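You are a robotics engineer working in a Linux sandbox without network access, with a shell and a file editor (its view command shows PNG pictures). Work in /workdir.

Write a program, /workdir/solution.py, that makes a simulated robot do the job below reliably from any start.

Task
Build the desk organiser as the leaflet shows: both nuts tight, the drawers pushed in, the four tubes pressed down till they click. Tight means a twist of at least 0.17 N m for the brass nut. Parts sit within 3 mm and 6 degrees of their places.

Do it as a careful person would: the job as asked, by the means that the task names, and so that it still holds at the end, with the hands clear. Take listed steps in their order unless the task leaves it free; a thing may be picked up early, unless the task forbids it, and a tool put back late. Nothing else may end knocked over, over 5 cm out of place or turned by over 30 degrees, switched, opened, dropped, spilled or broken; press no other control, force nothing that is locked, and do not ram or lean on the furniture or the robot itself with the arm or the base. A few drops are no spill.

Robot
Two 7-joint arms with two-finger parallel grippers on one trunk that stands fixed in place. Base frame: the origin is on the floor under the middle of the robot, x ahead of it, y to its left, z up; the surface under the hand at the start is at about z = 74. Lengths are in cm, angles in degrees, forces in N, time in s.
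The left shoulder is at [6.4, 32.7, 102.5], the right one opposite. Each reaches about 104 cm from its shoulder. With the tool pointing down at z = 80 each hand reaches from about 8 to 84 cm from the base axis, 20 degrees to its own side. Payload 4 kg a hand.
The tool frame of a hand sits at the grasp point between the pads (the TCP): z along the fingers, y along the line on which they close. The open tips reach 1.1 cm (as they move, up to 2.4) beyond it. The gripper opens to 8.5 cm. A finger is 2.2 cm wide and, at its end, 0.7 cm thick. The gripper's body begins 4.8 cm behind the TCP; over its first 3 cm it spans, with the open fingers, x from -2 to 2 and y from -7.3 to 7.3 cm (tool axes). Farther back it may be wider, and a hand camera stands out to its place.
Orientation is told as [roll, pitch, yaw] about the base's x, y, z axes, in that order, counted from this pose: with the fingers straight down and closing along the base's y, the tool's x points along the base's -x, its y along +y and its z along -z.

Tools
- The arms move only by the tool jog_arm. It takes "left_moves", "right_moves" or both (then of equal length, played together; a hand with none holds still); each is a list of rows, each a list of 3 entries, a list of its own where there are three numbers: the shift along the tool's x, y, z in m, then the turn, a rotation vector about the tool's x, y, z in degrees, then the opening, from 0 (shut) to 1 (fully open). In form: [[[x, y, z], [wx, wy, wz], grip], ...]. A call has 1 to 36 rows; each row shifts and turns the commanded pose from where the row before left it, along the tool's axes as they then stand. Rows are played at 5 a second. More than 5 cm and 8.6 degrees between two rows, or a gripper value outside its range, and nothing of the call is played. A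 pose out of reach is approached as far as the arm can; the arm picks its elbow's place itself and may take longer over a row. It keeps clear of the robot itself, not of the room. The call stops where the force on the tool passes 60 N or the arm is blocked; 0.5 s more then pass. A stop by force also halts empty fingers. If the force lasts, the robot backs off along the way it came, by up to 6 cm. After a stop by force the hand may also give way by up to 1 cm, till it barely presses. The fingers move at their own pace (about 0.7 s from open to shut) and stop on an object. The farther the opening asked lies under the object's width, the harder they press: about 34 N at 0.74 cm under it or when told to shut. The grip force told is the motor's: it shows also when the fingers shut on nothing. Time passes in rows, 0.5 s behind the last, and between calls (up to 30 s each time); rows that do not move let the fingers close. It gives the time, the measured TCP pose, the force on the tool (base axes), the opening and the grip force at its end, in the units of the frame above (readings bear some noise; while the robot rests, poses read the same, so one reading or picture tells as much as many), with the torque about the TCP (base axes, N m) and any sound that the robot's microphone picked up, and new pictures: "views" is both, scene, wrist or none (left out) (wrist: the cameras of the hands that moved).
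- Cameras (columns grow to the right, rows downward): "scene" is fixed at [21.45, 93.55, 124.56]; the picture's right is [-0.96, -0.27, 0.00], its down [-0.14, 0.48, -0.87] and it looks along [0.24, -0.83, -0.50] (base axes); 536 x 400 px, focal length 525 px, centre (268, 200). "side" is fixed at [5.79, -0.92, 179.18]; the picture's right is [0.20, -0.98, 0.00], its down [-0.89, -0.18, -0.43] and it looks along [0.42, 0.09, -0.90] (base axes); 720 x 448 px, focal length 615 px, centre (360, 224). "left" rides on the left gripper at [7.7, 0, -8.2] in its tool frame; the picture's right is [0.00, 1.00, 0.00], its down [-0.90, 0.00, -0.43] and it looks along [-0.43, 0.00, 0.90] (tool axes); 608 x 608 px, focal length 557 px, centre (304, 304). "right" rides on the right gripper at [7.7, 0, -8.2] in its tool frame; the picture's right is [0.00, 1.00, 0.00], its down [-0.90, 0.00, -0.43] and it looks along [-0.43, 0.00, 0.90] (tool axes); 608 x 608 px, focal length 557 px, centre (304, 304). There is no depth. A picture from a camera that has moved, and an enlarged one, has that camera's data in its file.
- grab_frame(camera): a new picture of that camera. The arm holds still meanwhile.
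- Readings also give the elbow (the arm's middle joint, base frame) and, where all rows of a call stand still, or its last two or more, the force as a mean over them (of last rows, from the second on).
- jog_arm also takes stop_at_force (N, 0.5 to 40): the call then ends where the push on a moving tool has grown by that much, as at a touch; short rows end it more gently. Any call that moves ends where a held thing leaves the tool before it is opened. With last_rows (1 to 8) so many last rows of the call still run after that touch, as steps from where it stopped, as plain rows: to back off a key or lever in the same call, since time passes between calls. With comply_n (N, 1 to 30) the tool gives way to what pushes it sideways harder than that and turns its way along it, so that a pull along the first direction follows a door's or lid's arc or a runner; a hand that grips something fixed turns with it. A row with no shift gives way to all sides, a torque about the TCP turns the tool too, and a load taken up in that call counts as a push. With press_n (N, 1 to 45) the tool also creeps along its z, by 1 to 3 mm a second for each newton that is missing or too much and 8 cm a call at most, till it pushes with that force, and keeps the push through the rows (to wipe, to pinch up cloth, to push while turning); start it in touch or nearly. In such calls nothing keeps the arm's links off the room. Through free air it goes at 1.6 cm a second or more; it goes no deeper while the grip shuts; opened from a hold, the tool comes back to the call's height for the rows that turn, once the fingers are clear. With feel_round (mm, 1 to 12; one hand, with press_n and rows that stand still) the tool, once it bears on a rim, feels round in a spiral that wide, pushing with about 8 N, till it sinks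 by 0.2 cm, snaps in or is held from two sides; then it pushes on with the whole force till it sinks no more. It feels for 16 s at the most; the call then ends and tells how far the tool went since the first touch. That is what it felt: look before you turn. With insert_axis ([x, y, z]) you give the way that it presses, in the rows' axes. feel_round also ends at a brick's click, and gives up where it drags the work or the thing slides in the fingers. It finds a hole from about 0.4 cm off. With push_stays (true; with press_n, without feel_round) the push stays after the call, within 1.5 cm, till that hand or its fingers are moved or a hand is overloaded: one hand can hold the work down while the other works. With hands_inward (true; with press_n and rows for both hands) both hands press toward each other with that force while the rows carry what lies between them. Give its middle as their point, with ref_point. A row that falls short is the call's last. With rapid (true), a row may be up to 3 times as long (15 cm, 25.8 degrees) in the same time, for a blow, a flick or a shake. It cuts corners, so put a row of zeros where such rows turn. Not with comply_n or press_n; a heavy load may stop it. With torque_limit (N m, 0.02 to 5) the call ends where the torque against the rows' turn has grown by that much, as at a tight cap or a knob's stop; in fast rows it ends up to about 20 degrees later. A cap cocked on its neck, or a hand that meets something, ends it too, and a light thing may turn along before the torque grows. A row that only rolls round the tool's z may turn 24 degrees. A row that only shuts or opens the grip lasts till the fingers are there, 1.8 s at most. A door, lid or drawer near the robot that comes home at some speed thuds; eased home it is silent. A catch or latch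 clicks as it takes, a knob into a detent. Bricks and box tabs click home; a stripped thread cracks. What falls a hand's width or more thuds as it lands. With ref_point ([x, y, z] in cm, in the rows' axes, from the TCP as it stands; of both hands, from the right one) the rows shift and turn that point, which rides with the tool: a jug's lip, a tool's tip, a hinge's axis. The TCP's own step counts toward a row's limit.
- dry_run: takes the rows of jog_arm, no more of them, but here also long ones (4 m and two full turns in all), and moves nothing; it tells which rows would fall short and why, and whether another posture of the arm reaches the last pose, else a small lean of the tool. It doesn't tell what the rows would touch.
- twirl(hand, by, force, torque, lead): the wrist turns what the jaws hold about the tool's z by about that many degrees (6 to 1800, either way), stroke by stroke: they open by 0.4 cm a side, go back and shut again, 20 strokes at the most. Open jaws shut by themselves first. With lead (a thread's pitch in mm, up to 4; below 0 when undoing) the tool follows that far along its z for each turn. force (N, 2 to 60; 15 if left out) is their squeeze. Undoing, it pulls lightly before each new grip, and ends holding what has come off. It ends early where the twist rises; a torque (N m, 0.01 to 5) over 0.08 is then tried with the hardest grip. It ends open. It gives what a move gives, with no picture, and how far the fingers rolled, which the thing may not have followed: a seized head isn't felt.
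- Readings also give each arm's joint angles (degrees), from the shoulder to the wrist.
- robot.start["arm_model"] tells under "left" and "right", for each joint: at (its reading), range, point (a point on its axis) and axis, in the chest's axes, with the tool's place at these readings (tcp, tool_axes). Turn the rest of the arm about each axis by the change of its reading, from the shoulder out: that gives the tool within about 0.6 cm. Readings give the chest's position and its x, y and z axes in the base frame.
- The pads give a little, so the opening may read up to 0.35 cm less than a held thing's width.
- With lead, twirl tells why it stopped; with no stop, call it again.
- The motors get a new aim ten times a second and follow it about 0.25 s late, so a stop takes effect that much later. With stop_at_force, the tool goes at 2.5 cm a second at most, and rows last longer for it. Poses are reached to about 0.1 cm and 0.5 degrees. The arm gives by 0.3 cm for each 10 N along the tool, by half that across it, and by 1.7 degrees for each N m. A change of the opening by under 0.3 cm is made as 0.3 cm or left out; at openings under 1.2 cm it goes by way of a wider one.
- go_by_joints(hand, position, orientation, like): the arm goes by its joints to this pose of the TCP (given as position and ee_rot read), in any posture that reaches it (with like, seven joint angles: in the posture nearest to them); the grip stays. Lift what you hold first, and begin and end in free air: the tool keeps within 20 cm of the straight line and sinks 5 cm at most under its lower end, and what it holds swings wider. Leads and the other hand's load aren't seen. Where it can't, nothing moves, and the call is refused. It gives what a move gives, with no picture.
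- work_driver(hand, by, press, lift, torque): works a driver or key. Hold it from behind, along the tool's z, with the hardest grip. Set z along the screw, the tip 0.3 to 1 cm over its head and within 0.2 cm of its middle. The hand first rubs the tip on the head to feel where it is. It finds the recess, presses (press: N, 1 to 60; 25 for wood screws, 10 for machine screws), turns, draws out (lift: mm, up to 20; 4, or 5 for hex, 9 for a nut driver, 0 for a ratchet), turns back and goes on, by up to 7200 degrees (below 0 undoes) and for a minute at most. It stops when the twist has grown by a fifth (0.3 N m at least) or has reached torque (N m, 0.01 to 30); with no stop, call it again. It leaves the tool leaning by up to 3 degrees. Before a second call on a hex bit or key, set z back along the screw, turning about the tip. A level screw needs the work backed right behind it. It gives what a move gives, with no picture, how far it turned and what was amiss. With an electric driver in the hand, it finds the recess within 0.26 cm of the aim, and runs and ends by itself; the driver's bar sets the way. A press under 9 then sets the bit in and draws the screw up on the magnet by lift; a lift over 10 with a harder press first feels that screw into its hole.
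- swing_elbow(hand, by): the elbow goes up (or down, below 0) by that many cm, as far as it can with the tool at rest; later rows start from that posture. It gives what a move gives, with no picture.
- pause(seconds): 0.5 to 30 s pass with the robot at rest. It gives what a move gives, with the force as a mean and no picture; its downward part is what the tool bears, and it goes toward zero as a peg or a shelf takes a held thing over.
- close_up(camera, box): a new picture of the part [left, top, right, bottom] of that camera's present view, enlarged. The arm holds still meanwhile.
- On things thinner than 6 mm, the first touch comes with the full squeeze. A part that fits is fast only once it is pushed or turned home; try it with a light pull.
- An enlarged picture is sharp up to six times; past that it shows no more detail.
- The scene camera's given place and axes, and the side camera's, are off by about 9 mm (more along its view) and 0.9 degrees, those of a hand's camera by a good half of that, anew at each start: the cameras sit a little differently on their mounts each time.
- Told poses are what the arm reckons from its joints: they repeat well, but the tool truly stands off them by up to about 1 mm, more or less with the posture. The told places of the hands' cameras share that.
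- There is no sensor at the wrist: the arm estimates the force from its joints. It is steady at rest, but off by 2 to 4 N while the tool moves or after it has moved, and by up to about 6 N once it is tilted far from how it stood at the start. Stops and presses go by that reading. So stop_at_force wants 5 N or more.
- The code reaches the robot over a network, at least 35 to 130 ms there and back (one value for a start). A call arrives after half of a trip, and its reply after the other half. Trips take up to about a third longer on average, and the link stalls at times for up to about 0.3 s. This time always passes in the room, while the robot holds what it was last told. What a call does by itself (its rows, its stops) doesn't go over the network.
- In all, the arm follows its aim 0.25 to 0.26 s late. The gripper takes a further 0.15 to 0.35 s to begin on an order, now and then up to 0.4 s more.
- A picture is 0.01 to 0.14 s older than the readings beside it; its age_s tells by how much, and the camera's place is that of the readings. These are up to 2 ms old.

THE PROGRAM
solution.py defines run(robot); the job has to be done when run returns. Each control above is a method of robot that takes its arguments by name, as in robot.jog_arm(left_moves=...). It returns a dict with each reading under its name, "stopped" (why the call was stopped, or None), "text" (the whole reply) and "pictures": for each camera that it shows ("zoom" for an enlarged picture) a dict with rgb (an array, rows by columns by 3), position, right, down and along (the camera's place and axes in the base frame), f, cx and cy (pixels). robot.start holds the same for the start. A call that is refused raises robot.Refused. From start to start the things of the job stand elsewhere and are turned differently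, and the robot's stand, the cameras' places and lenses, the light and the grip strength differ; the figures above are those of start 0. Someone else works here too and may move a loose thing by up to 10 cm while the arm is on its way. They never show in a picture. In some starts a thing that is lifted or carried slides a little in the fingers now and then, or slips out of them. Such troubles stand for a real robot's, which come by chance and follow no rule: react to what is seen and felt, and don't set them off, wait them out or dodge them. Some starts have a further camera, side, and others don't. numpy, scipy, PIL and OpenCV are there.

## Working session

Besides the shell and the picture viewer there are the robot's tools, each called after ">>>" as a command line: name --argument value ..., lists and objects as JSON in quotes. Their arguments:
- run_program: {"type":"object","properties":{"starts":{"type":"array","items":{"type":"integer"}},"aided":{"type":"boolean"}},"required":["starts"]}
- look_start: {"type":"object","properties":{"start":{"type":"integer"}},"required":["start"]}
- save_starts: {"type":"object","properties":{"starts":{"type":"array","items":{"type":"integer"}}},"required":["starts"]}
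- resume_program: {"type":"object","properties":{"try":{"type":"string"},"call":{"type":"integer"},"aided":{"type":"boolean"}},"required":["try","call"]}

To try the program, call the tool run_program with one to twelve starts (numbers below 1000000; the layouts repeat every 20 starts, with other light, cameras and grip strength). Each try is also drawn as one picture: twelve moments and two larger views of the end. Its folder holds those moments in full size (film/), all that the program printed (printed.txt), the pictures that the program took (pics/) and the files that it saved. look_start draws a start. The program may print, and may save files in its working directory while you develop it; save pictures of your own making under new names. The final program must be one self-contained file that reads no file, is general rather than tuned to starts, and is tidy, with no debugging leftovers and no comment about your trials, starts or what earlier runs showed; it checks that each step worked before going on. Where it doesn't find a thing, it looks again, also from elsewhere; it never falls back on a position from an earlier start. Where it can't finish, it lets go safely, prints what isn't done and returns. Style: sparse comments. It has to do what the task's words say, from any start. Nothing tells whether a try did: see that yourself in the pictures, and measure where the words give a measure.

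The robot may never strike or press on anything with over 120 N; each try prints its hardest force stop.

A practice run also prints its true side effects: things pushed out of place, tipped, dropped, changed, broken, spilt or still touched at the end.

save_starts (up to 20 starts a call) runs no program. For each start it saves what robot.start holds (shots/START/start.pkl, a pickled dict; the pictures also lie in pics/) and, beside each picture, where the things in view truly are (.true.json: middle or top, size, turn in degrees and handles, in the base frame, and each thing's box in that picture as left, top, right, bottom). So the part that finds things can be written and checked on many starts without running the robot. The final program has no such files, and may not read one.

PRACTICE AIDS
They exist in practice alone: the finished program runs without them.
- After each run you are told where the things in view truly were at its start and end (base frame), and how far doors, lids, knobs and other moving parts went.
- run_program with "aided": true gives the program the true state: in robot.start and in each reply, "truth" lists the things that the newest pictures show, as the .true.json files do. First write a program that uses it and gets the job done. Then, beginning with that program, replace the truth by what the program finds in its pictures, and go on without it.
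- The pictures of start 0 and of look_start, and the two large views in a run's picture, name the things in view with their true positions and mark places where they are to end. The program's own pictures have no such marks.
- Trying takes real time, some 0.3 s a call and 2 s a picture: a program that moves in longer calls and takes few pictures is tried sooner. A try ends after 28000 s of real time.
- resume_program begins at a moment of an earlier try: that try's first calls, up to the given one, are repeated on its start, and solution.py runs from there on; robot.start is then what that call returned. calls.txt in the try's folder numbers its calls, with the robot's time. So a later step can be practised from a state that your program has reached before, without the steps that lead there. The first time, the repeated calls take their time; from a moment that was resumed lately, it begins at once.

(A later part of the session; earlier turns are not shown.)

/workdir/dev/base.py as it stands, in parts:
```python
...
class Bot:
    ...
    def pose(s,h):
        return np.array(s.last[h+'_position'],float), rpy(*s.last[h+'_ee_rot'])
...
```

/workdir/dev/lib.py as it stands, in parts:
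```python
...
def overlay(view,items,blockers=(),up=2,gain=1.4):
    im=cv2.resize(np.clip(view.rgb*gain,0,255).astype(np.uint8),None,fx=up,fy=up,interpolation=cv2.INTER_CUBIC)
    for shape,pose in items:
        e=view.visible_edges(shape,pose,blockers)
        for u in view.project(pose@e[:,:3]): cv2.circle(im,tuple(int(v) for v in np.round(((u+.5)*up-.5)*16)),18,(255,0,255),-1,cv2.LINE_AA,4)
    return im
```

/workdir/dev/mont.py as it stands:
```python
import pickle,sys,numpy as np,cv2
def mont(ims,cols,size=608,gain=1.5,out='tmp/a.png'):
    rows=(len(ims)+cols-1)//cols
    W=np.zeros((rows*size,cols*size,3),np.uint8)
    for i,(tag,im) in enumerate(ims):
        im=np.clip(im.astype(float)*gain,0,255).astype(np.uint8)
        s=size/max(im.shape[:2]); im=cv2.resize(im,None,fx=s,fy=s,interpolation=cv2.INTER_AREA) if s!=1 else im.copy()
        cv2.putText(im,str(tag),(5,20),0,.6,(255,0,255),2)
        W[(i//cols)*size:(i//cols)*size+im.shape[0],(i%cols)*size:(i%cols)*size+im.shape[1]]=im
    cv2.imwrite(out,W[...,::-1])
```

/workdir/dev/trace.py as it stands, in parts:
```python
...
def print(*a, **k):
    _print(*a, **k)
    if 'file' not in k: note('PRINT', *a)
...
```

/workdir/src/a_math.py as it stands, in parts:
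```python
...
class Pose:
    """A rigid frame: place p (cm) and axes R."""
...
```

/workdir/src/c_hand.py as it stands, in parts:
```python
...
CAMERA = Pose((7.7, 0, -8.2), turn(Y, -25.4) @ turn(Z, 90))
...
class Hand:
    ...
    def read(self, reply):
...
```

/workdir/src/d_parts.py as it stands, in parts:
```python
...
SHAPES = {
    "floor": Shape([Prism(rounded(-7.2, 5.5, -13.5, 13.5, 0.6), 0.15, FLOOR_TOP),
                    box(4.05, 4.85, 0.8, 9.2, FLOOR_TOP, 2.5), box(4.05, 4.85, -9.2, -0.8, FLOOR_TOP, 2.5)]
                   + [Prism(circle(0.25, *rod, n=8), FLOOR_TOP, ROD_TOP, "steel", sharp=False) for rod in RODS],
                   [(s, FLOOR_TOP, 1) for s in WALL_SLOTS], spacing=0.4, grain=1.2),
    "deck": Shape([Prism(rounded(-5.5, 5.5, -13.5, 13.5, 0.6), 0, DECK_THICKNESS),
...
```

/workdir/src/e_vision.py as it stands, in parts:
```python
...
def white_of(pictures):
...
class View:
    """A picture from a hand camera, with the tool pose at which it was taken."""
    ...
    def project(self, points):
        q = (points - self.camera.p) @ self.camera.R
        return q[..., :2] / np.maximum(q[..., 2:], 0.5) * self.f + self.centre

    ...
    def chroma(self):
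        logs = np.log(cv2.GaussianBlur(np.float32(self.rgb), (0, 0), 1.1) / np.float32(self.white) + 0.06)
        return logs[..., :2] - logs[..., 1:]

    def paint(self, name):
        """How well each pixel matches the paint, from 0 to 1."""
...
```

```bash
cd /workdir && cat src/h_builder.py dev/trace.py dev/make.sh dev/lib.py
```

```text
class Job:
    def __init__(self, name, kind, x, y, z):
        self.name, self.kind, self.seat, self.thing, self.done = name, kind, flat(x, y, z), None, False


def leaflet_jobs():
    return ([Job(f"{side} wall", "wall", 0, y, FLOOR_TOP) for side, y in (("right", -10), ("middle", 0), ("left", 10))]
            + [Job("deck", "deck", 0, 0, FLOOR_TOP + WALL_HEIGHT)]
            + [Job(f"{side} nut", "nut", *rod, DECK_TOP) for side, rod in zip(("left", "right"), RODS)]
            + [Job(f"{side} drawer", "drawer", -0.42, y, FLOOR_TOP) for side, y in (("left", 5), ("right", -5))]
            + [Job(f"{colour} tube", colour, *hole, DECK_TOP) for colour, hole in TUBE_HOLES.items()]
            + [Job(f"{side} cheek", "cheek", 0, y, DECK_TOP) for side, y in (("inner", -2.8), ("outer", -5.6))]
            + [Job("divider", "divider", 0, -8.2, DECK_TOP), Job("reel", "reel", 0, -4.2, DECK_TOP + 3.1)])


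KIT = {"divider": 1, "reel": 1, "wall": 3, "cheek": 2, "drawer": 2, "blue": 1, "pink": 1, "green": 1, "yellow": 1, "nut": 2}


class Eyes:
    """Moving about over the table, and keeping the world up to date."""

    def __init__(self, robot):
        self.robot, self.world = robot, World()
        self.hands = self.left, self.right = Hand(robot, "left"), Hand(robot, "right")
        self.floor = self.deck = self.spare = None

    def other(self, hand):
        return self.right if hand is self.left else self.left

    def headroom(self, hand, start, goal):
        """The TCP's height at which the hand and its load pass over what stands between the two poses."""
        points = gripper(hand.width).corners
        if hand.load:
            points = np.vstack([points, hand.held @ hand.load.shape.corners])
        path = [start] + between(start, goal, step=3)
        drop = max(-(points @ p.R[2]).min() for p in path)
        reach = max(7.0, np.hypot(*points[points[:, 2] > -4, :2].T).max() + 3)
        tops = [t.top for t in self.world.things if t.kind != "leaflet"
                and min(norm((p.p - t.middle)[:2]) for p in path) < t.shape.radius + reach]
        return max(tops + [self.world.table]) + drop + 2.0

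    def go(self, hand, goal, then=(), alone=True):
        if alone:
            self.park(self.other(hand))
        hand.go(goal, then, self.headroom(hand, hand.aim, goal))

    def park(self, hand):
        spot = vec(30, 46 * hand.sign, 106)
        if norm(hand.aim.p - spot) > 3:
            upright = turn(np.cross(hand.aim.R[:, 2], -Z), np.degrees(1)) @ hand.aim.R
            level = tool_pose(spot, heading(-upright[:, 0]))
            try:
                self.go(hand, level, alone=False)
            except Trouble:
                self.go(hand, tool_pose(spot), alone=False)

    def look_at(self, hand, target, distance, yaw=0.0, pitch=0.0):
        self.go(hand, hand.within_reach(view_pose(target, distance, yaw, pitch), target))
        return hand.look()

    def carried(self, hand):
        return [(hand.load.shape, hand.pose @ hand.held, 0.12)] if hand.load else []

    def survey(self):
        world = self.world
        for hand in self.hands:
            hand.set_opening(FULL_OPENING)
            hand.move(hand.aim.at_height(max(hand.aim.p[2], 104)))
        for kind in ("floor", "deck"):
            world.things += []
        self.find_floor_and_deck()
        flats = [self.floor, self.deck]
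        views = []
        for hand in self.hands:
            middle = (self.floor.middle + self.deck.middle) / 2 + vec(0, 3 * hand.sign, -3.5)
            mine = []
            for yaw, pitch in ((0, -8), (-65, 0), (-20, 25), (55, 0), (25, -15), (-40, 10), (80, 10)):
                mine.append(self.look_at(hand, middle, 36, yaw * hand.sign, pitch))
                if len(mine) >= 4:
                    hand.mount, poses, agreed = calibrate(hand.mount, mine, flats)
                    if agreed >= 4:
                        break
            else:
                raise Trouble(f"the {hand.side} camera's pictures do not agree")
            hand.white = white_of([v.rgb for v in mine])
            for thing, pose in zip(flats, poses):
                thing.pose = pose
            world.table = (poses[0].p[2] + poses[1].p[2]) / 2
            views += self.look_over(hand)
        self.spare = self.deck.pose.p
        world.add("leaflet", flat(*(self.floor.pose.p + 11 * X)))
        self.stock(views)

    def find_floor_and_deck(self):
        for hand, target in ((self.left, (50, 2)), (self.right, (48, -14)), (self.left, (48, 20)), (self.right, (62, 0))):
            view = self.look_at(hand, vec(*target, self.world.table), 52, 0, 5)
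            for kind in ("deck", "floor"):
                if not self.world.all(kind):
                    fits = self.world.find(kind, [view], (20, -45), (85, 45), yaws=(-45, 45), loose=True)
                    if fits and fits[0].quality > 0.62 and fits[0].count > 250:
                        self.world.add(kind, flat(*fits[0].pose.p[:2], self.world.table, fits[0].pose.yaw))
            if self.world.all("floor") and self.world.all("deck"):
                self.floor, self.deck = self.world.all("floor") + self.world.all("deck")
                return
        raise Trouble("the floor and the deck were not found")

    def look_over(self, hand):
        """Pictures of the table on the hand's side of the floor."""
        base = vec(*self.floor.pose.p[:2], self.world.table + 2)
        spots = ((-8, 28, 44, 0, 10), (-5, 31, 34, -50, 5)) if hand is self.left else ((-7, -31, 44, 0, 10), (4, -33, 44, 45, 5))
        return [self.look_at(hand, base + vec(x, y, 0), *rest) for x, y, *rest in spots]

    def stock(self, views):
        """Enters the boards and the loose parts that the pictures show."""
        middle = self.floor.pose.p[:2]
        for kind, count in {"board": 2, **KIT}.items():
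            missing = count - len(self.world.all(kind)) - sum(bool(h.load) and h.load.kind == kind for h in self.hands)
            if missing > 0:
                yaws = (-30, 30) if kind == "board" else None
                for fit in self.world.find(kind, views, middle - (30, 52), middle + (26, 48), yaws=yaws, count=missing):
                    self.world.add(kind, flat(*fit.pose.p[:2], self.world.table, fit.pose.yaw) if kind == "board" else fit.pose)

    def seek(self, kind, near=None):
        """Looks for a loose part: round where it was last, then over the whole table."""
        base = self.floor.pose.p
        spots = ([] if near is None else [(near, 30)]) + [(base + vec(x, y, 0), 42) for x, y in
                                                          ((-8, 0), (-7, 29), (-8, -30), (8, -36), (8, 10), (-12, -44))]
        for spot, distance in spots:
            spot = vec(*spot[:2], self.world.table + 1)
            hand = self.left if spot[1] > base[1] else self.right
            hand.set_opening(FULL_OPENING)
            views = [self.look_at(hand, spot, distance, yaw * hand.sign, 15) for yaw in (10, -50)]
            for fit in self.world.find(kind, views, spot[:2] - distance / 2, spot[:2] + distance / 2, loose=True):
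                return self.world.add(kind, fit.pose)
        raise Trouble(f"no loose {kind} is to be seen")

    def fix_base(self, view, extra=()):
        """Finds the organiser again in a picture, by its floor or, once that is on, its deck."""
        base = self.deck if self.deck.seat else self.floor
        fit = self.world.fit(base.kind, base.pose, [view], [base], extra, slack=0.3)
        if fit.quality < 0.6 or fit.count < 60:
            raise Lost("the organiser is not where it was")
        self.move_base(fit.pose @ base.seat.inv if base.seat else fit.pose)

    def move_base(self, pose):
        self.floor.pose = pose
        for thing in self.world.things:
            if thing.seat:
                thing.pose = pose @ thing.seat


class Lost(Trouble):
    """The organiser has moved."""


class Builder(Eyes):
    def __init__(self, robot):
        super().__init__(robot)
        self.planner = Planner(self.world, self.hands)
        self.jobs = leaflet_jobs()

    def build(self):
        self.survey()
        for job in self.jobs:
            self.install(job)

    def install(self, job):
        for attempt in range(4):
            try:
                hand, place = self.fetch(job)
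                self.build_in(hand, place, job)
                job.done = True
                return
            except Trouble as trouble:
                print(f"{job.name}: {trouble}")
                for hand in self.hands:
                    if hand.load:
                        raise
        raise Trouble(f"the {job.name} could not be fitted")

    def goals(self, job):
        seat = self.floor.pose @ job.seat
        return [seat @ Pose(-DRAWER_OUT * X)] if job.kind == "drawer" else [seat]

    def path_of(self, job, place):
        """The poses that the tool passes while it builds the part in."""
        if job.kind == "drawer":
            start = place.tool.shifted(-6 * place.pose.R[:, 0])
            return [start.up(3), start, place.tool, place.hover]
        return [place.tool.up(HOVER), place.tool, place.hover]

    def fetch(self, job):
        """Gets a part for the job into a hand, in a grasp that it can be built in with."""
        for _ in range(4):
            loose = [t for t in self.world.all(job.kind) if not t.seat] or [self.seek(job.kind)]
            thing = min(loose, key=lambda t: norm(t.middle - self.floor.pose.p) + t.pose.tilt)
            picks = self.planner.picks(thing)
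            for pick, place in self.planner.direct(thing, picks, self.goals(job))[:8]:
                later = [pick.tool, pick.tool.up(HOVER), *self.path_of(job, place)]
                if pick.hand.can_go(pick.hover, later, 92):
                    self.pick(thing, pick, later)
                    return pick.hand, place
            if job.kind in ("nut", "reel"):
                self.relay(job, thing, picks)
            else:
                return self.hand_over(job, thing, picks)
        raise Trouble(f"no way to hold the {job.name} was found")

    def hand_over(self, job, thing, picks):
        spot = vec(np.clip(self.spare[0], 40, 50), np.clip(self.spare[1], -6, 6), self.world.table + 17)
        for pick in sorted(picks, key=lambda s: s.cost)[:6]:
            for give, take in itertools.islice(self.planner.meetings(job.kind, pick, spot), 8):
                for place in self.planner.stances(job.kind, self.goals(job), take.hand, take.grasp, [thing], 2):
                    first, second = [pick.tool, pick.tool.up(HOVER), give.tool, give.hover], [take.tool, *self.path_of(job, place)]
                    if pick.hand.can_go(pick.hover, first, 92) and take.hand.can_go(take.hover, second, 92):
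                        self.pick(thing, pick, first)
                        self.pass_on(give, take, second)
                        return take.hand, place
        raise Trouble(f"no way to hold the {job.name} was found")

    def relay(self, job, thing, picks):
        """Sets a part down on the free table, nearer to upright, to take it anew."""
        rests = [r[0] for r in RESTS[job.kind] if not r[3]]
        for rest in sorted(rests, key=lambda r: r.tilt):
            goals = [flat(*spot, self.world.table, yaw) @ rest for spot in self.free_spots(thing)[:2]
                     for yaw in (range(0, 360, 45) if rest.tilt or job.kind == "reel" else (0,))]
            for pick, place in self.planner.direct(thing, picks, goals, fine=False)[:8]:
                later = [pick.tool, pick.tool.up(HOVER), place.tool.up(HOVER), place.tool, place.hover]
                if pick.hand.can_go(pick.hover, later, 92):
                    self.pick(thing, pick, later)
                    return self.set_down(pick.hand, place)
        raise Trouble(f"no way to hold the {job.name} was found")

    def free_spots(self, thing):
        spots = sorted(grid((-3, -8), (3, 8), 2) + self.spare[:2], key=lambda s: norm(s - self.spare[:2]))
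        points = circle(thing.shape.radius + 3, n=16)
        return [s for s in spots if all(clearance(t.shape.prisms, t.pose.inv @ lifted(points + s, self.world.table + 0.6)).min() > 1.5
                                        for t in self.world.things if t is not thing)]

    def confirm(self, thing, pose, views, extra=(), slack=2.0):
        fit = self.world.fit(thing.kind, pose, views, [thing], extra, slack=slack)
        if fit.quality < SEEN:
            self.world.things.remove(thing)
            middle = thing.middle[:2]
            for found in self.world.find(thing.kind, views[-1:], middle - 12, middle + 12):
                self.world.add(thing.kind, found.pose)
            raise Trouble(f"the {thing.kind} is not where it was")
        thing.pose = fit.pose
        return fit.pose

    def pick(self, thing, stance, later):
        hand, grasp = stance.hand, stance.grasp
        hand.set_opening(grasp.opening)
        self.go(hand, stance.hover, later)
        views = [hand.look()]
        pose = self.confirm(thing, stance.pose, views)
        hand.move((pose @ grasp.tool).along(-3.0))
        views.append(hand.look())
        pose = self.confirm(thing, pose, views)
        self.grip(hand, thing, grasp, pose)
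        hand.move(hand.aim.up(1.5), step=0.5)

    def grip(self, hand, thing, grasp, pose):
        tool = pose @ grasp.tool
        hand.move(tool.along(-2.6))
        if not hand.move(tool, step=0.5, stop_at_force=8) and hand.pose.gap(tool)[0] > 0.3:
            hand.move(tool.along(-HOVER))
            raise Trouble(f"the fingers met something on their way to the {thing.kind}")
        hand.set_opening(0)
        if abs(hand.width - grasp.width) > 0.35:
            hand.set_opening(grasp.opening)
            hand.move(tool.along(-HOVER))
            raise Trouble(f"the fingers missed the {thing.kind}")
        if thing in self.world.things:
            self.world.things.remove(thing)
        held = hand.pose.inv @ pose
        centred = turn(np.cross(held.R @ grasp.tool.R[:, 1], Y), np.degrees(1))
        point = held @ grasp.point * (1, 0, 1)
        hand.load, hand.grasp, hand.held = thing, grasp, Pose(point - centred @ held.R @ grasp.point, centred @ held.R)

    def release(self, hand):
        thing = hand.load
        thing.pose = hand.pose @ hand.held
        self.world.things.append(thing)
        hand.load = None
        hand.set_opening(hand.grasp.opening)
        return thing

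    def pass_on(self, give, take, later):
        giver, taker = give.hand, take.hand
        thing = giver.load
        self.go(giver, give.tool, [give.hover])
        self.feel_hold(giver, giver.look())
        taker.set_opening(take.grasp.opening)
        pose = giver.pose @ giver.held @ give.pose.inv @ take.pose
        self.go(taker, (pose @ take.grasp.tool).along(-HOVER - 4), later, alone=False)
        fingers = [(gripper(giver.width), giver.pose, 0.15)]
        views = []
        for back in (HOVER, 3.0):
            taker.move((pose @ take.grasp.tool).along(-back))
            views.append(taker.look())
            fit = self.world.fit(thing.kind, pose, views, extra=fingers, slack=2)
            if fit.quality < 0.4:
                raise Trouble(f"the {thing.kind} is not seen in the other hand")
            pose = fit.pose
        self.grip(taker, thing, take.grasp, pose)
        giver.load = None
        giver.set_opening(give.grasp.opening)
        giver.move(giver.aim.along(-HOVER - 3))

    def feel_hold(self, hand, view):
        """Finds how the part sits in the fingers."""
        thing, pose = hand.load, view.tool @ hand.held
        pivot = Pose(hand.grasp.point)
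        shift = np.eye(6)
        shift[:3, 3:] = -np.radians(np.cross(np.eye(3), pivot.p))
        prior = spread((0.15, 0.08, 0.08), (0.7, 2, 0.5), hand.held.R.T)
        if thing.kind in ROUND:
            prior[3:, 3:] += 10 * np.outer(ROUND[thing.kind], ROUND[thing.kind])
        fit = Fit(thing.shape, pose, [view], shift.T @ prior @ shift, reach=0.3)
        hand.held = view.tool.inv @ fit.pose
        return fit

    def set_down(self, hand, place):
        self.go(hand, place.tool.up(2), [place.tool, place.hover])
        self.feel_hold(hand, hand.look())
        low = min((hand.aim @ hand.held @ hand.load.shape.corners)[:, 2].min(),
                  (hand.aim @ gripper(hand.width).corners)[:, 2].min() - 0.05) - self.world.table
        hand.move(hand.aim.up(0.6 - low))
        hand.move(hand.aim.up(-0.6), step=0.2, stop_at_force=6)
        self.release(hand)
        hand.move(hand.aim.along(-HOVER))

    def aim(self, hand, job, place, offset):
        """Looks at the organiser and the held part; gives the tool's pose with the part at its place."""
        like = self.goals(job)[0].inv @ place.pose
        like = min(likenesses(job.kind), key=lambda k: k.gap(like)[1])
        self.go(hand, (self.goals(job)[0] @ like @ hand.held.inv).shifted(self.floor.pose.R @ offset), self.path_of(job, place)[1:])
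        view = hand.look()
        self.feel_hold(hand, view)
        self.fix_base(view, self.carried(hand))
        return self.goals(job)[0] @ like @ hand.held.inv

    def build_in(self, hand, place, job):
        if job.kind == "drawer":
            return self.slide_in(hand, place, job)
        entry = {"deck": 1.8, "nut": 0.9, "reel": 1.7}.get(job.kind, 0.8)
        goal = self.aim(hand, job, place, vec(4, 0, 6) if job.kind == "deck" else (entry + 1.2) * Z)
        hand.move(goal.up(entry + 1.2))
        hand.settle(goal.up(entry + 0.4))
        if job.kind == "nut":
            hand.move(goal.up(0.3), step=0.2, stop_at_force=6)
            for _ in range(4):
                reply = hand.call("twirl", by=1080, force=20, torque=0.22, lead=0.8)
                hand.opening = hand.width
                if "twist" in reply["text"] or "torque" in reply["text"].replace("ft_torque", ""):
                    break
        elif job.kind in TUBE_LENGTHS:
            hand.move(goal.up(-1.2), step=0.15, stop_at_force=30)
        else:
            hand.move(goal.up(-0.3), step=0.2, stop_at_force=8)
        self.depth = (hand.pose.p - goal.p)[2]
        thing = self.release(hand)
        hand.move(hand.aim.along(-HOVER))
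        self.check(hand, job, thing)

    def check(self, hand, job, thing):
        view = hand.look()
        thing.seat, job.thing = job.seat, thing
        thing.pose = self.floor.pose @ job.seat
        self.fix_base(view)
        fit = self.world.fit(thing.kind, thing.pose, [view], [thing], slack=2)
        return fit

    def slide_in(self, hand, place, job):
        goal = self.aim(hand, job, place, vec(-6.5, 0, 1.5))
        way = self.floor.pose.R[:, 0]
        out = 4.47 + 5.5 + 0.4 - DRAWER_OUT + job.seat.p[0]
        hand.move(goal.shifted(-out * way).up(1.0))
        hand.settle(goal.shifted(-out * way).up(0.12))
        hand.move(goal.up(0.12), step=0.3, stop_at_force=8)
        thing = self.release(hand)
        hand.move(hand.aim.along(-HOVER))
        knob = self.floor.pose @ job.seat @ vec(-5.8, 0, 2.2)
        R = tool_pose(knob, self.floor.pose.yaw, -15).R
        home = Pose(knob - R @ vec(-1.1, 0, 1.7), R)
        start = home.shifted(-(DRAWER_OUT + 1.5) * way)
        hand.set_opening(0.6)
        self.go(hand, start, [home])
        hand.move(home.shifted(0.1 * way), step=0.3, stop_at_force=8)
        hand.move(hand.aim.shifted(-2 * way), hand.aim.shifted(-5 * way).up(7))
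        self.check(hand, job, thing)


DRAWER_OUT = 4.6


def run(robot):
    Builder(robot).build()


# ---- dev only ----
import pickle, time, traceback, os
np.set_printoptions(precision=2, suppress=True, linewidth=200)
LOG = open('log.txt', 'w')
T0 = time.process_time()
NOW = {'t': 0, 'calls': 0, 'pic': 0}
def note(*a):
    print(f"[{NOW['t']:.0f} c{NOW['calls']} cpu{time.process_time()-T0:.0f}]", *a, file=LOG, flush=True)
def P(p): return f"{p.p} y{p.yaw:.1f} t{p.tilt:.1f}"
class Spy:
    def __init__(s, r): s.r = r; s.start = r.start; s.Refused = r.Refused
    def __getattr__(s, name):
        def f(**k):
            NOW['calls'] += 1
            try: r = getattr(s.r, name)(**k)
            except s.r.Refused as e:
                note('REFUSED', name, e); raise
            NOW['t'] = r.get('t', NOW['t']) or NOW['t']
            side = k.get('hand') or ('left' if 'left_moves' in k else 'right')
            extra = [l for l in r['text'].split('\n') if l.strip() and not l.startswith(('t:', 'left_', 'right_', 'chest', 'left joints', 'right joints'))]
            opts = {a: b for a, b in k.items() if not a.endswith('_moves') and a not in ('like', 'position', 'orientation')}
            if name == 'grab_frame': pass
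            elif name == 'dry_run':
                if 'fall short' in r['text']: note('    dry', side, r['text'][:150].replace('\n', ' '))
            else:
                n = len(k.get(side + '_moves', []))
                note('   ' + ('!' if opts or extra else ' '), name[:5], side[0], n, opts or '', np.array(r[side + '_position']), np.array(r[side + '_ee_rot']), 'F', np.array(r[side + '_force']), 'w', r[side + '_width'], r[side + '_finger_force'],
                     'q', np.round(r[side + '_joint angles']).astype(int) if name != 'jog_arm' or n > 8 else '', extra or '')
            return r
        return f
VIEWS = []
_look = Hand.look
def look(self):
    v = _look(self); v.n = NOW['pic'] = len(VIEWS)
    VIEWS.append(dict(side=self.side, tool=(v.tool.p, v.tool.R), width=self.width, call=NOW['calls'], f=v.f, t=NOW['t']))
    cv2.imwrite(f'v{v.n:03d}.png', v.rgb[..., ::-1]); note('  look', v.n, self.side, P(v.tool))
    return v
Hand.look = look
KINDS = {id(s): k for k, s in SHAPES.items()}
FITS = []
def keep(fit, tag, before=None):
    FITS.append(dict(tag=tag, kind=KINDS[id(fit.shape)], pose=(fit.pose.p, fit.pose.R), views=[v.n for v in fit.views], cams=[(v.camera.p, v.camera.R) for v in fit.views], q=fit.quality,
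                     blockers=[(KINDS[id(s)], p.p, p.R, m) for s, p, m in fit.blockers if id(s) in KINDS]))
    note('  FIT', len(FITS) - 1, tag, KINDS[id(fit.shape)], [v.n for v in fit.views], P(fit.pose), f'q{fit.quality:.2f} s{fit.support:.2f} c{fit.colour:.2f} n{fit.count}', '' if before is None else f'd{before.offset(fit.pose)}')
def wrapm(cls, name, after=None, before=None):
    if not hasattr(cls, name): return
    g = getattr(cls, name)
    def f(self, *a, **k):
        c = before(self, *a, **k) if before else None
        r = g(self, *a, **k)
        if after: after(self, r, c, *a, **k)
        return r
    setattr(cls, name, f)
INFIND = [0]
def _b(s, *a, **k): INFIND[0] += 1
def _a(s, r, c, kind, *a, **k):
    INFIND[0] -= 1
    for f in r: keep(f, 'find')
    if not r: note('  find', kind, 'nothing')
wrapm(World, 'find', _a, _b)
wrapm(World, 'fit', lambda s, r, c, kind, pose, *a, **k: INFIND[0] or keep(r, 'fit', pose))
wrapm(Builder, 'feel_hold', lambda s, r, c, hand, view, *a, **k: (keep(r, 'held', view.tool @ c), note('     in tool', Pose(hand.held @ hand.grasp.point).p, turn_of(hand.held.R @ hand.grasp.tool.R))), lambda s, hand, *a, **k: hand.held)
wrapm(Builder, 'install', None, lambda s, job: note('=== JOB', job.name))
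def S(s): return f"{s.hand.side} tool {s.tool.p} yaw {heading(-s.tool.R[:,0]):.0f} tilt {angle(s.tool.R[:,2],-Z):.0f} pt {s.grasp.point} w {s.grasp.width} cost {s.cost:.2f}"
wrapm(Builder, 'pick', None, lambda s, t, st, *a: note(' PICK', t.kind, S(st)))
wrapm(Builder, 'build_in', lambda s, *a: note(' depth', getattr(s, 'depth', None)), lambda s, h, st, *a: note(' PLACE', S(st)))
wrapm(Builder, 'set_down', None, lambda s, h, st=None, *a: note(' SETDOWN', st and S(st)))
wrapm(Builder, 'pass_on', None, lambda s, a, b, *c: note(' PASS', S(a), '->', S(b)))
_cal = calibrate
def calibrate(m, v, t):
    r = _cal(m, v, t); note('CAL', CAMERA.offset(r[0]), [P(p) for p in r[1]], r[2]); return r
_print = print
def print(*a, **k):
    _print(*a, **k)
    if 'file' not in k: note('PRINT', *a)
_init = Builder.__init__
B = []
def init(self, robot):
    _init(self, robot); B.append(self)
Builder.__init__ = init
_run = run
def run(robot):
    try: (DEV if 'DEV' in globals() else _run)(Spy(robot))
    except Exception:
        note(traceback.format_exc()); _print(traceback.format_exc()[-300:])
    finally:
        note('END'); pickle.dump(dict(views=VIEWS, fits=FITS, mounts={h.side: (h.mount.p, h.mount.R, h.white) for h in B[0].hands}), open('trace.pkl', 'wb'))
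#!/bin/bash
# make.sh [final | extra dev files]
cd /workdir
if [ "$1" = final ]; then cat src/*.py > solution.py; else cat src/*.py dev/trace.py "$@" > solution.py; fi
python -m py_compile solution.py
import glob,pickle,sys,time,json
sys.path.insert(0,'/workdir/dev')
from mont import mont
exec(''.join(open(f).read() for f in sorted(glob.glob('/workdir/src/*.py'))))
np.set_printoptions(precision=2,suppress=True,linewidth=200)
def overlay(view,items,blockers=(),up=2,gain=1.4):
    im=cv2.resize(np.clip(view.rgb*gain,0,255).astype(np.uint8),None,fx=up,fy=up,interpolation=cv2.INTER_CUBIC)
    for shape,pose in items:
        e=view.visible_edges(shape,pose,blockers)
        for u in view.project(pose@e[:,:3]): cv2.circle(im,tuple(int(v) for v in np.round(((u+.5)*up-.5)*16)),18,(255,0,255),-1,cv2.LINE_AA,4)
    return im
```

View /workdir/runs/006_start0/v027.png

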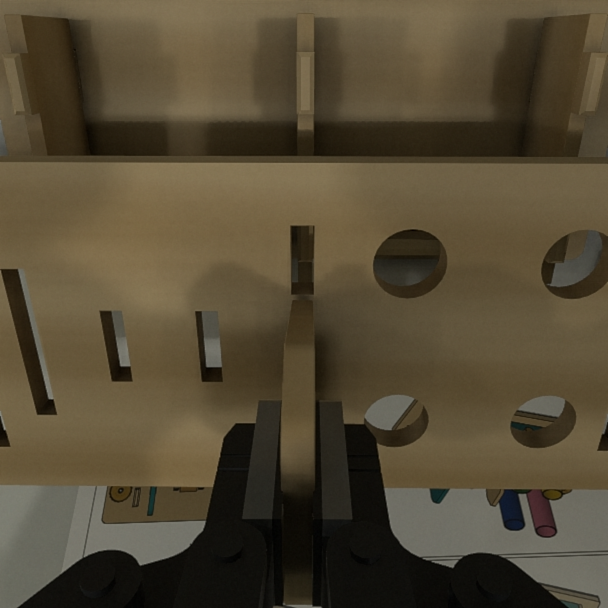

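```bash
cd /workdir && head -60 runs/006_start0/log.txt | cut -c1-200 && grep -n "stopped in row" runs/006_start0/log.txt | cut -c1-700; cat runs/006_start0/printed.txt
```

```text
[1 c1 cpu0]      jog_a l 1  [ 44.48  31.24 109.65] [0.  0.  0.1] F [ 0.1 -0.1  0.2] w 8.53 0.0 q  
[2 c2 cpu0]      jog_a r 1  [ 45.39  -7.41 107.44] [0. 0. 0.] F [ 0.   0.  -0.1] w 8.53 0.1 q  
[5 c3 cpu0]      jog_a r 6  [ 40.04 -26.02 108.  ] [0. 0. 0.] F [-0.2  0.4  0.6] w 8.53 0.0 q  
[10 c4 cpu0]    ! go_by r 0 {'hand': 'right'} [ 40.01 -25.95 107.94] [-0.1 -0.2  0.1] F [-0.2  1.1 -1.3] w 8.53 0.1 q [ -40   49 -113   94   46  105  112] 
[13 c6 cpu0]      jog_a r 8  [ 29.93 -45.96 105.99] [ 0.2  0.2 -0.2] F [-0.3  0.2 -0.4] w 8.53 0.0 q  
[14 c7 cpu1]      jog_a l 3  [ 39.99  26.   108.01] [ 0.1 -0.1  0.1] F [ 0.4  1.  -1.7] w 8.53 0.0 q  
[22 c8 cpu1]    ! go_by l 0 {'hand': 'left'} [ 38.97  26.01 108.01] [ 0.1  5.  -0.1] F [ 1.8 -1.   0.1] w 8.53 0.0 q [-39  17 -66  91  13  87 153] 
[25 c10 cpu1]      jog_a l 9  [ 38.86   2.   113.88] [-0.1  5.1  0.1] F [-0.5  1.5 -0.8] w 8.53 0.1 q [ 12  31 -58  60  22 103 118] 
[25 c11 cpu1]   look 0 left [ 38.86   2.   113.88] y-179.9 t174.9
[25 c11 cpu3]   FIT 0 find deck [0] [40.63 11.25 73.97] y-0.1 t0.5 q0.98 s0.99 c0.98 n626 
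[25 c11 cpu3]   FIT 1 find floor [0] [57.13 11.22 73.93] y-0.1 t0.4 q0.96 s0.97 c0.98 n428 
[30 c13 cpu3]      jog_a l 8  [37.33 14.24 97.38] [-0.2 -8.2 -0.1] F [-0.3 -1.  -0.9] w 8.53 0.1 q  
[30 c14 cpu4]   look 1 left [37.33 14.24 97.38] y179.9 t171.8
[38 c16 cpu4]      jog_a l 36  [44.75 20.89 98.59] [  0.1  -0.5 -80.8] F [ 0.4  1.7 -0.7] w 8.53 0.1 q [  18   16    1   99   -1   65 -116] 
[40 c17 cpu4]      jog_a l 4  [45.15 21.28 98.68] [  0.2   0.  -64.7] F [ 0.   0.6 -1. ] w 8.53 0.1 q  
[40 c18 cpu4]   look 2 left [45.15 21.28 98.68] y115.3 t179.8
[43 c20 cpu4]      jog_a l 10  [51.54 13.15 99.64] [ -0.1  24.9 -20.1] F [ 0.4  1.7 -1.9] w 8.53 0.1 q [  30   48   19   48  -12  111 -175] 
[43 c21 cpu4]   look 3 left [51.54 13.15 99.64] y159.9 t155.2
[45 c22 cpu4]      jog_a l 7  [ 35.13  27.8  108.03] [ -0.2  24.7 -20.1] F [ 1.3  0.1 -1. ] w 8.53 0.0 q  
[60 c23 cpu4]    ! go_by l 0 {'hand': 'left'} [ 40.    26.04 108.06] [ 0.1 -0.1 55. ] F [ 0.7  0.1 -1.1] w 8.53 0.1 q [-23   8 -40  94   5  80 108] 
[62 c25 cpu4]      jog_a l 8  [44.01  7.77 98.63] [ 0.   0.1 55. ] F [ 1.5 -0.1 -1.6] w 8.53 0.0 q  
[62 c26 cpu4]   look 4 left [44.01  7.77 98.63] y-125.0 t179.9
[62 c26 cpu8] CAL [ 0.13 -0.62 -0.27  0.   -0.39 -0.27] ['[56.45 10.97 73.9 ] y0.0 t0.0', '[39.94 10.97 73.97] y0.0 t0.0'] 4
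[69 c28 cpu8]      jog_a l 11  [ 42.86  38.96 108.8 ] [-0.4 10.   0. ] F [-0.4 -1.5 -0.6] w 8.53 0.0 q [-52  37 -83  79  32 103 153] 
[69 c29 cpu8]   look 5 left [ 42.86  38.96 108.8 ] y-180.0 t170.0
[77 c31 cpu8]      jog_a l 36  [47.75 44.96 99.9 ] [  0.1   5.6 -81.9] F [-0.6 -0.3 -1.5] w 8.53 0.1 q [-25  20 -18  92  13  69 -95] 
[78 c32 cpu8]      jog_a l 6  [48.29 45.66 98.89] [ -0.1   4.7 -50. ] F [ 1.   0.6 -1.3] w 8.53 0.0 q  
[78 c33 cpu8]   look 6 left [48.29 45.66 98.89] y130.0 t175.4
[81 c35 cpu8]      jog_a l 8  [ 29.98  45.89 105.89] [  0.    0.1 -50.1] F [ 0.6  0.2 -0.4] w 8.53 0.1 q  
[85 c37 cpu8]      jog_a r 16  [36.72  7.96 97.42] [ 0.2 -7.7 -0.2] F [-0.3 -0.1  0.2] w 8.53 0.1 q [ 23  42 -63  83  45  78  91] 
[85 c38 cpu8]   look 7 right [36.72  7.96 97.42] y179.7 t172.3
[88 c40 cpu8]      jog_a r 12  [44.57  0.93 98.67] [ 0.3  0.1 64.8] F [-0.7 -0.7 -0.2] w 8.53 0.2 q [  7  53 -79  75  51  91 166] 
[88 c41 cpu8]   look 8 right [44.57  0.93 98.67] y-115.2 t179.7
[92 c43 cpu8]      jog_a r 9  [46.79  5.63 99.75] [ 4.  13.8 21.6] F [-1.8 -1.7 -0.1] w 8.53 0.1 q [ 21  59 -66  44  40 106 138] 
[92 c44 cpu8]   look 9 right [46.79  5.63 99.75] y-158.4 t165.7
[95 c46 cpu8]      jog_a r 13  [43.35 14.2  98.66] [  0.    0.3 -55. ] F [ 0.1 -0.1 -0.2] w 8.53 0.0 q [ 34  51 -50  52  36  90  54] 
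[95 c47 cpu8]   look 10 right [43.35 14.2  98.66] y125.0 t179.8
[95 c47 cpu11] CAL [ 0.12 -0.31  0.08  0.07  0.28 -0.23] ['[56.49 10.91 73.88] y-0.0 t0.0', '[39.98 10.93 73.92] y-0.1 t0.0'] 4
[101 c49 cpu11]      jog_a r 11  [ 43.92 -20.22 108.95] [ 0.2 10.3 -0.1] F [-1.9  0.1 -0.6] w 8.53 0.0 q [-23  39 -80  74  30 103 129] 
[101 c50 cpu11]   look 11 right [ 43.92 -20.22 108.95] y179.9 t169.7
[109 c52 cpu11]      jog_a r 36  [ 53.24 -27.13 108.39] [ 0.3  5.7 83.9] F [-1.2 -0.7  0.1] w 8.53 0.0 q [   1   25  -16   69   12   90 -112] 
[111 c53 cpu11]      jog_a r 7  [ 54.55 -28.15 108.31] [ 0.2  5.1 45. ] F [-1.5  0.6 -0.1] w 8.53 0.1 q  
[111 c54 cpu11]   look 12 right [ 54.55 -28.15 108.31] y-135.0 t175.0
[111 c54 cpu14]   FIT 2 find board [5, 6, 11, 12] [49.98 38.85 73.77] y-5.4 t0.9 q0.66 s0.77 c0.79 n334 
[111 c54 cpu15]   FIT 3 find divider [5, 6, 11, 12] [56.81 31.31 75.3 ] y-5.5 t0.3 q0.96 s0.97 c0.96 n440 
[111 c54 cpu17]   FIT 4 find reel [5, 6, 11, 12] [44.58 34.48 76.86] y-6.1 t0.3 q0.70 s0.93 c0.69 n258 
[111 c54 cpu20]   FIT 5 find wall [5, 6, 11, 12] [58.28 46.74 75.29] y-5.4 t0.2 q0.89 s0.90 c0.94 n555 
[111 c54 cpu20]   FIT 6 find wall [5, 6, 11, 12] [57.47 37.79 75.26] y-5.4 t0.2 q0.88 s0.89 c0.97 n554 
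[111 c54 cpu20]   FIT 7 find wall [5, 6, 11, 12] [57.88 42.27 75.27] y-5.4 t0.3 q0.88 s0.89 c0.96 n550 
[111 c54 cpu23]   FIT 8 find cheek [5, 6, 11, 12] [46.44 43.34 75.26] y-5.5 t0.1 q0.92 s0.93 c0.96 n479 
[111 c54 cpu23]   FIT 9 find cheek [5, 6, 11, 12] [46.84 47.86 75.26] y-5.4 t0.8 q0.91 s0.92 c0.96 n405 
[111 c54 cpu59]   FIT 10 find drawer [5, 6, 11, 12] [ 44.09 -10.49  77.95] y2.3 t179.4 q0.74 s0.75 c0.95 n367 
[111 c54 cpu59]   FIT 11 find drawer [5, 6, 11, 12] [ 44.03 -10.54  74.  ] y-177.7 t0.9 q0.62 s0.68 c0.83 n566 
[111 c54 cpu67]   FIT 12 find blue [5, 6, 11, 12] [57.95 -8.22 82.86] y0.0 t179.4 q0.69 s0.72 c0.88 n358 
[111 c54 cpu68]   FIT 13 find pink [5, 6, 11, 12] [ 58.36 -19.44  83.  ] y-0.0 t179.7 q0.66 s0.67 c0.90 n361 
[111 c54 cpu71]   FIT 14 find green [5, 6, 11, 12] [ 58.51 -25.03  79.79] y-0.0 t179.1 q0.53 s0.66 c0.73 n309 
[111 c54 cpu72]   FIT 15 find yellow [5, 6, 11, 12] [ 55.76 -35.37  75.36] y-33.8 t90.4 q0.72 s0.86 c0.76 n296 
[111 c54 cpu76]   FIT 16 find nut [5, 6, 11, 12] [39.19 38.51 75.3 ] y0.0 t0.5 q0.85 s0.86 c0.94 n278 
[111 c54 cpu76]   FIT 17 find nut [5, 6, 11, 12] [40.81 50.73 75.22] y-0.0 t0.4 q0.75 s0.76 c0.97 n277 
[111 c54 cpu76] === JOB right wall
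83:[170 c73 cpu77]    ! jog_a l 8 {'stop_at_force': 8} [56.14  0.98 79.8 ] [ -0.3 -14.8   0.1] F [-0.1 -0.2  0.3] w 0.61 32.4 q  ["stopped in row 6 (left hand): the force on the tool changed by as much as was asked; the commanded pose now lies on the row's line, as far along as the tool got"]
deck: the organiser is not where it was
else (entry + 1.2) * Z)
  File "solution.py", line 1546, in aim
    self.fix_base(view, self.carried(hand))
    ~~~~~~~~~~~~~^^^^^^^^^^^^^^^^^^^^^^^^^^
  File "solution.py", line 1347, in fix_base
    raise Lost("the organiser is not where it was")
<run_path>.Lost: the organiser is not where it was
```

View /workdir/start0/pics/000_side.png

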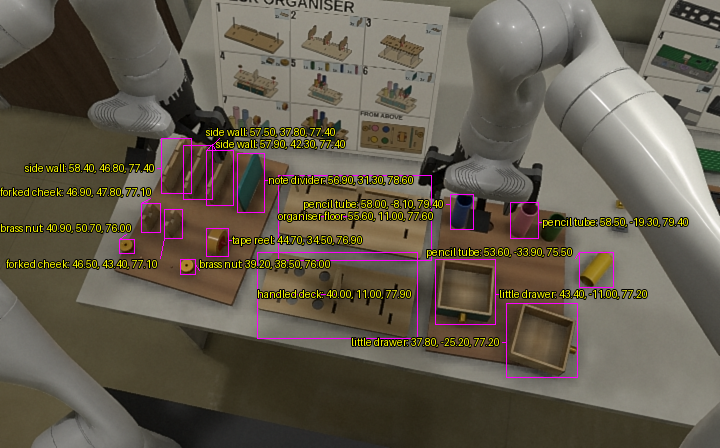

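```bash
cd /workdir && cat dev/mont.py && cat > dev/rr.py <<'EOF'
# load a run: R=load('runs/006_start0'); R.view(n)
exec(open('/workdir/dev/lib.py').read())
from PIL import Image
class Run:
    def __init__(s,d):
        if not d.startswith('runs'): d=sorted(glob.glob(f'/workdir/runs/{d}*'))[0]
        s.d=d; s.t=pickle.load(open(d+'/trace.pkl','rb'))
    def view(s,n):
        v=s.t['views'][n]; p,R,white=s.t['mounts'][v['side']]
        tool=Pose(*v['tool']); ax=tool.R@CAMERA.R
        rgb=np.array(Image.open(f'{s.d}/v{n:03d}.png').convert('RGB'))
        w=View(dict(rgb=rgb,right=ax[:,0],down=ax[:,1],along=ax[:,2],f=v['f'],cx=304,cy=304),tool.p,Pose(p,R),v['width'],white); w.n=n; w.side=v['side']
        return w
    def fit(s,i,k=-1,up=2,crop=True):
        f=s.t['fits'][i]; v=s.view(f['views'][k]); v.camera=Pose(*f['cams'][k]); pose=Pose(*f['pose'])
        shape=SHAPES[f['kind']] if f['kind'] in SHAPES else None
        im=overlay(v,[(shape,pose)],[(SHAPES[k],Pose(p,R),m) for k,p,R,m in f['blockers']],up)
        if crop:
            u=v.project(pose@shape.corners)*up; a=np.clip(u.min(0)-30,0,608*up).astype(int); b=np.clip(u.max(0)+30,0,608*up).astype(int)
            if (b-a).min()>10: im=im[a[1]:b[1],a[0]:b[0]]
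        return (f"{i} {f['tag']} {f['kind']} q{f['q']:.2f}",im)
EOF
cat > tmp/x.py <<'EOF'
exec(open('dev/rr.py').read())
R=Run('006')
mont([(str(n),R.view(n).rgb) for n in (5,6,11,12)],2,608,1.4)
EOF
python tmp/x.py
```

```text
import pickle,sys,numpy as np,cv2
def mont(ims,cols,size=608,gain=1.5,out='tmp/a.png'):
    rows=(len(ims)+cols-1)//cols
    W=np.zeros((rows*size,cols*size,3),np.uint8)
    for i,(tag,im) in enumerate(ims):
        im=np.clip(im.astype(float)*gain,0,255).astype(np.uint8)
        s=size/max(im.shape[:2]); im=cv2.resize(im,None,fx=s,fy=s,interpolation=cv2.INTER_AREA) if s!=1 else im.copy()
        cv2.putText(im,str(tag),(5,20),0,.6,(255,0,255),2)
        W[(i//cols)*size:(i//cols)*size+im.shape[0],(i%cols)*size:(i%cols)*size+im.shape[1]]=im
    cv2.imwrite(out,W[...,::-1])
```

View /workdir/tmp/a.png

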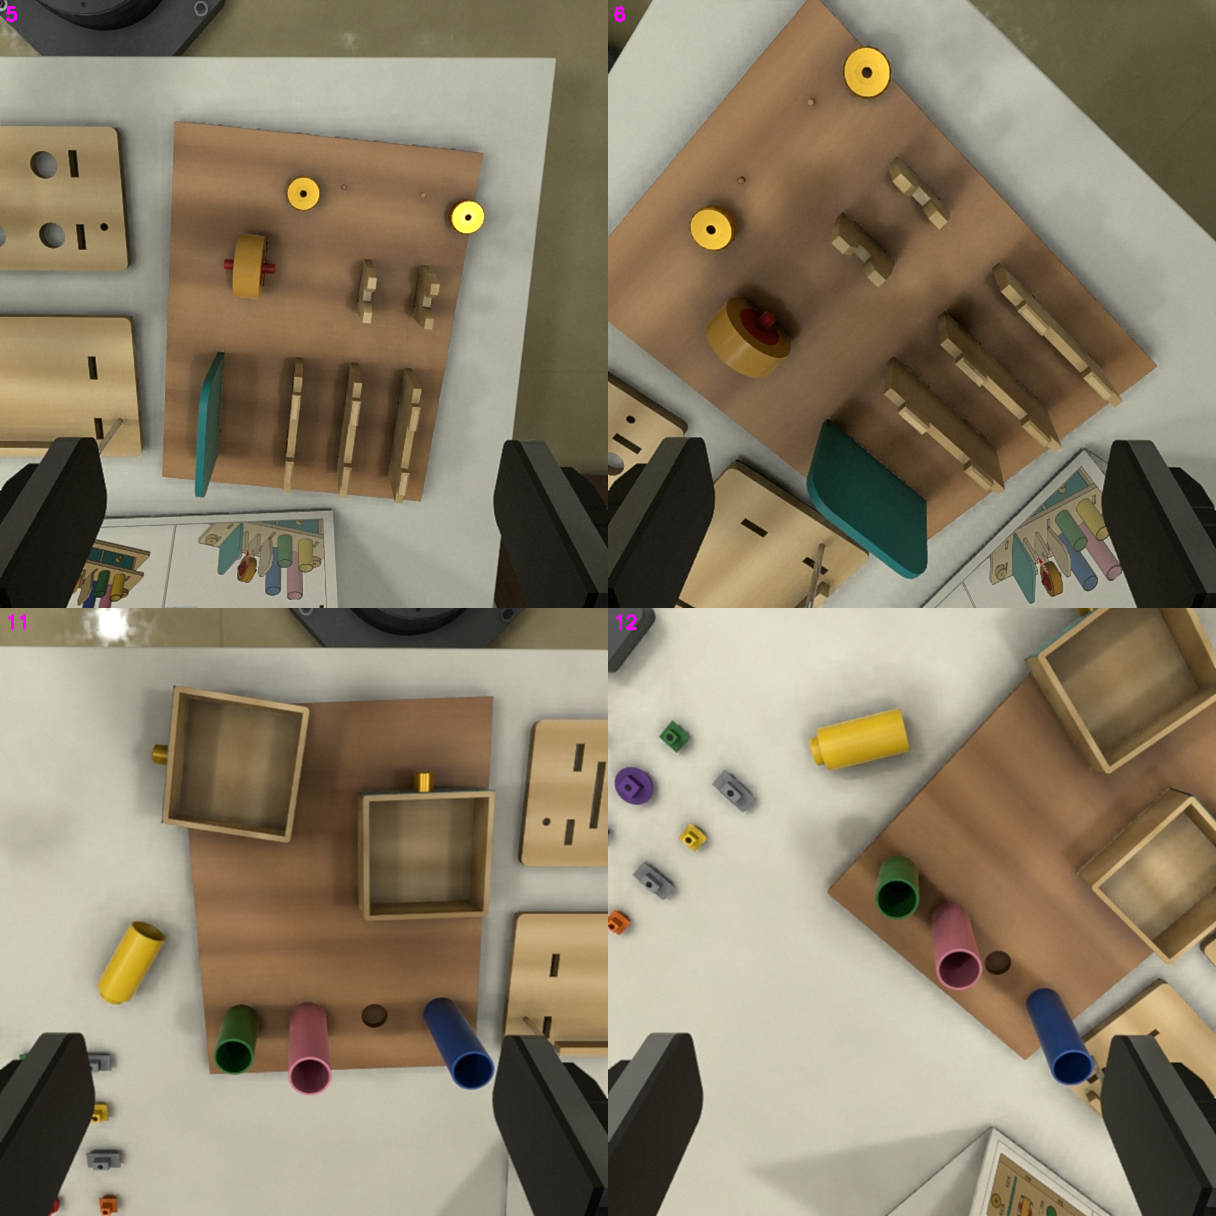

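```bash
cd /workdir && cat > tmp/x.py <<'EOF'
exec(open('dev/rr.py').read())
R=Run('006')
vs=[R.view(n) for n in (5,6,11,12)]
for v in vs: print(v.white, white_of([v.rgb]))
v=vs[2]
for px in ((300,340),(250,360),(400,150),(100,100),(560,400),(240,130),(425,250)): print(px, v.rgb[px[1],px[0]], v.chroma[px[1],px[0]], v.paint('board')[px[1],px[0]], v.paint('wood')[px[1],px[0]])
v=vs[0]
for px in ((300,340),(250,160),(400,170),(100,100),(100,400)): print(px, v.rgb[px[1],px[0]], v.chroma[px[1],px[0]], v.paint('board')[px[1],px[0]], v.paint('wood')[px[1],px[0]])
mont([(str(v.n),np.dstack([v.paint('board'),v.paint('wood'),v.paint('table')])*170) for v in vs],2,400,1.4)
EOF
python tmp/x.py; grep -A22 "^0\b" tmp/summ.txt | head -30 | cut -c1-200
```

```text
[130.88 131.19 119.44] [129.31 128.75 116.88]
[130.88 131.19 119.44] [129.88 129.75 118.44]
[136.5  133.94 120.56] [141.   138.75 125.12]
[136.5  133.94 120.56] [153.   150.31 135.56]
(300, 340) [90 65 44] [0.27 0.26] 0.9999968 0.011390137
(250, 360) [108  79  54] [0.26 0.26] 1.0 0.013593621
(400, 150) [76 58 40] [0.23 0.24] 0.99755174 0.04685671
(100, 100) [131 129 116] [-0.  0.] 1.3227598e-05 0.00023679905
(560, 400) [121 101  68] [0.15 0.27] 0.008644741 0.999998
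(240, 130) [88 72 48] [0.16 0.26] 0.014717416 0.99959797
(425, 250) [97 82 58] [0.14 0.23] 0.012492048 0.99996305
(300, 340) [104  80  54] [0.24 0.26] 0.99892265 0.03695368
(250, 160) [101  78  55] [0.24 0.22] 0.9999982 0.013391045
(400, 170) [111  88  62] [0.22 0.23] 0.9962708 0.052645177
(100, 100) [118 119 107] [-0.    0.01] 1.4491566e-05 0.0002831392
(100, 400) [136 120  88] [0.12 0.21] 0.008248875 0.99999964
```

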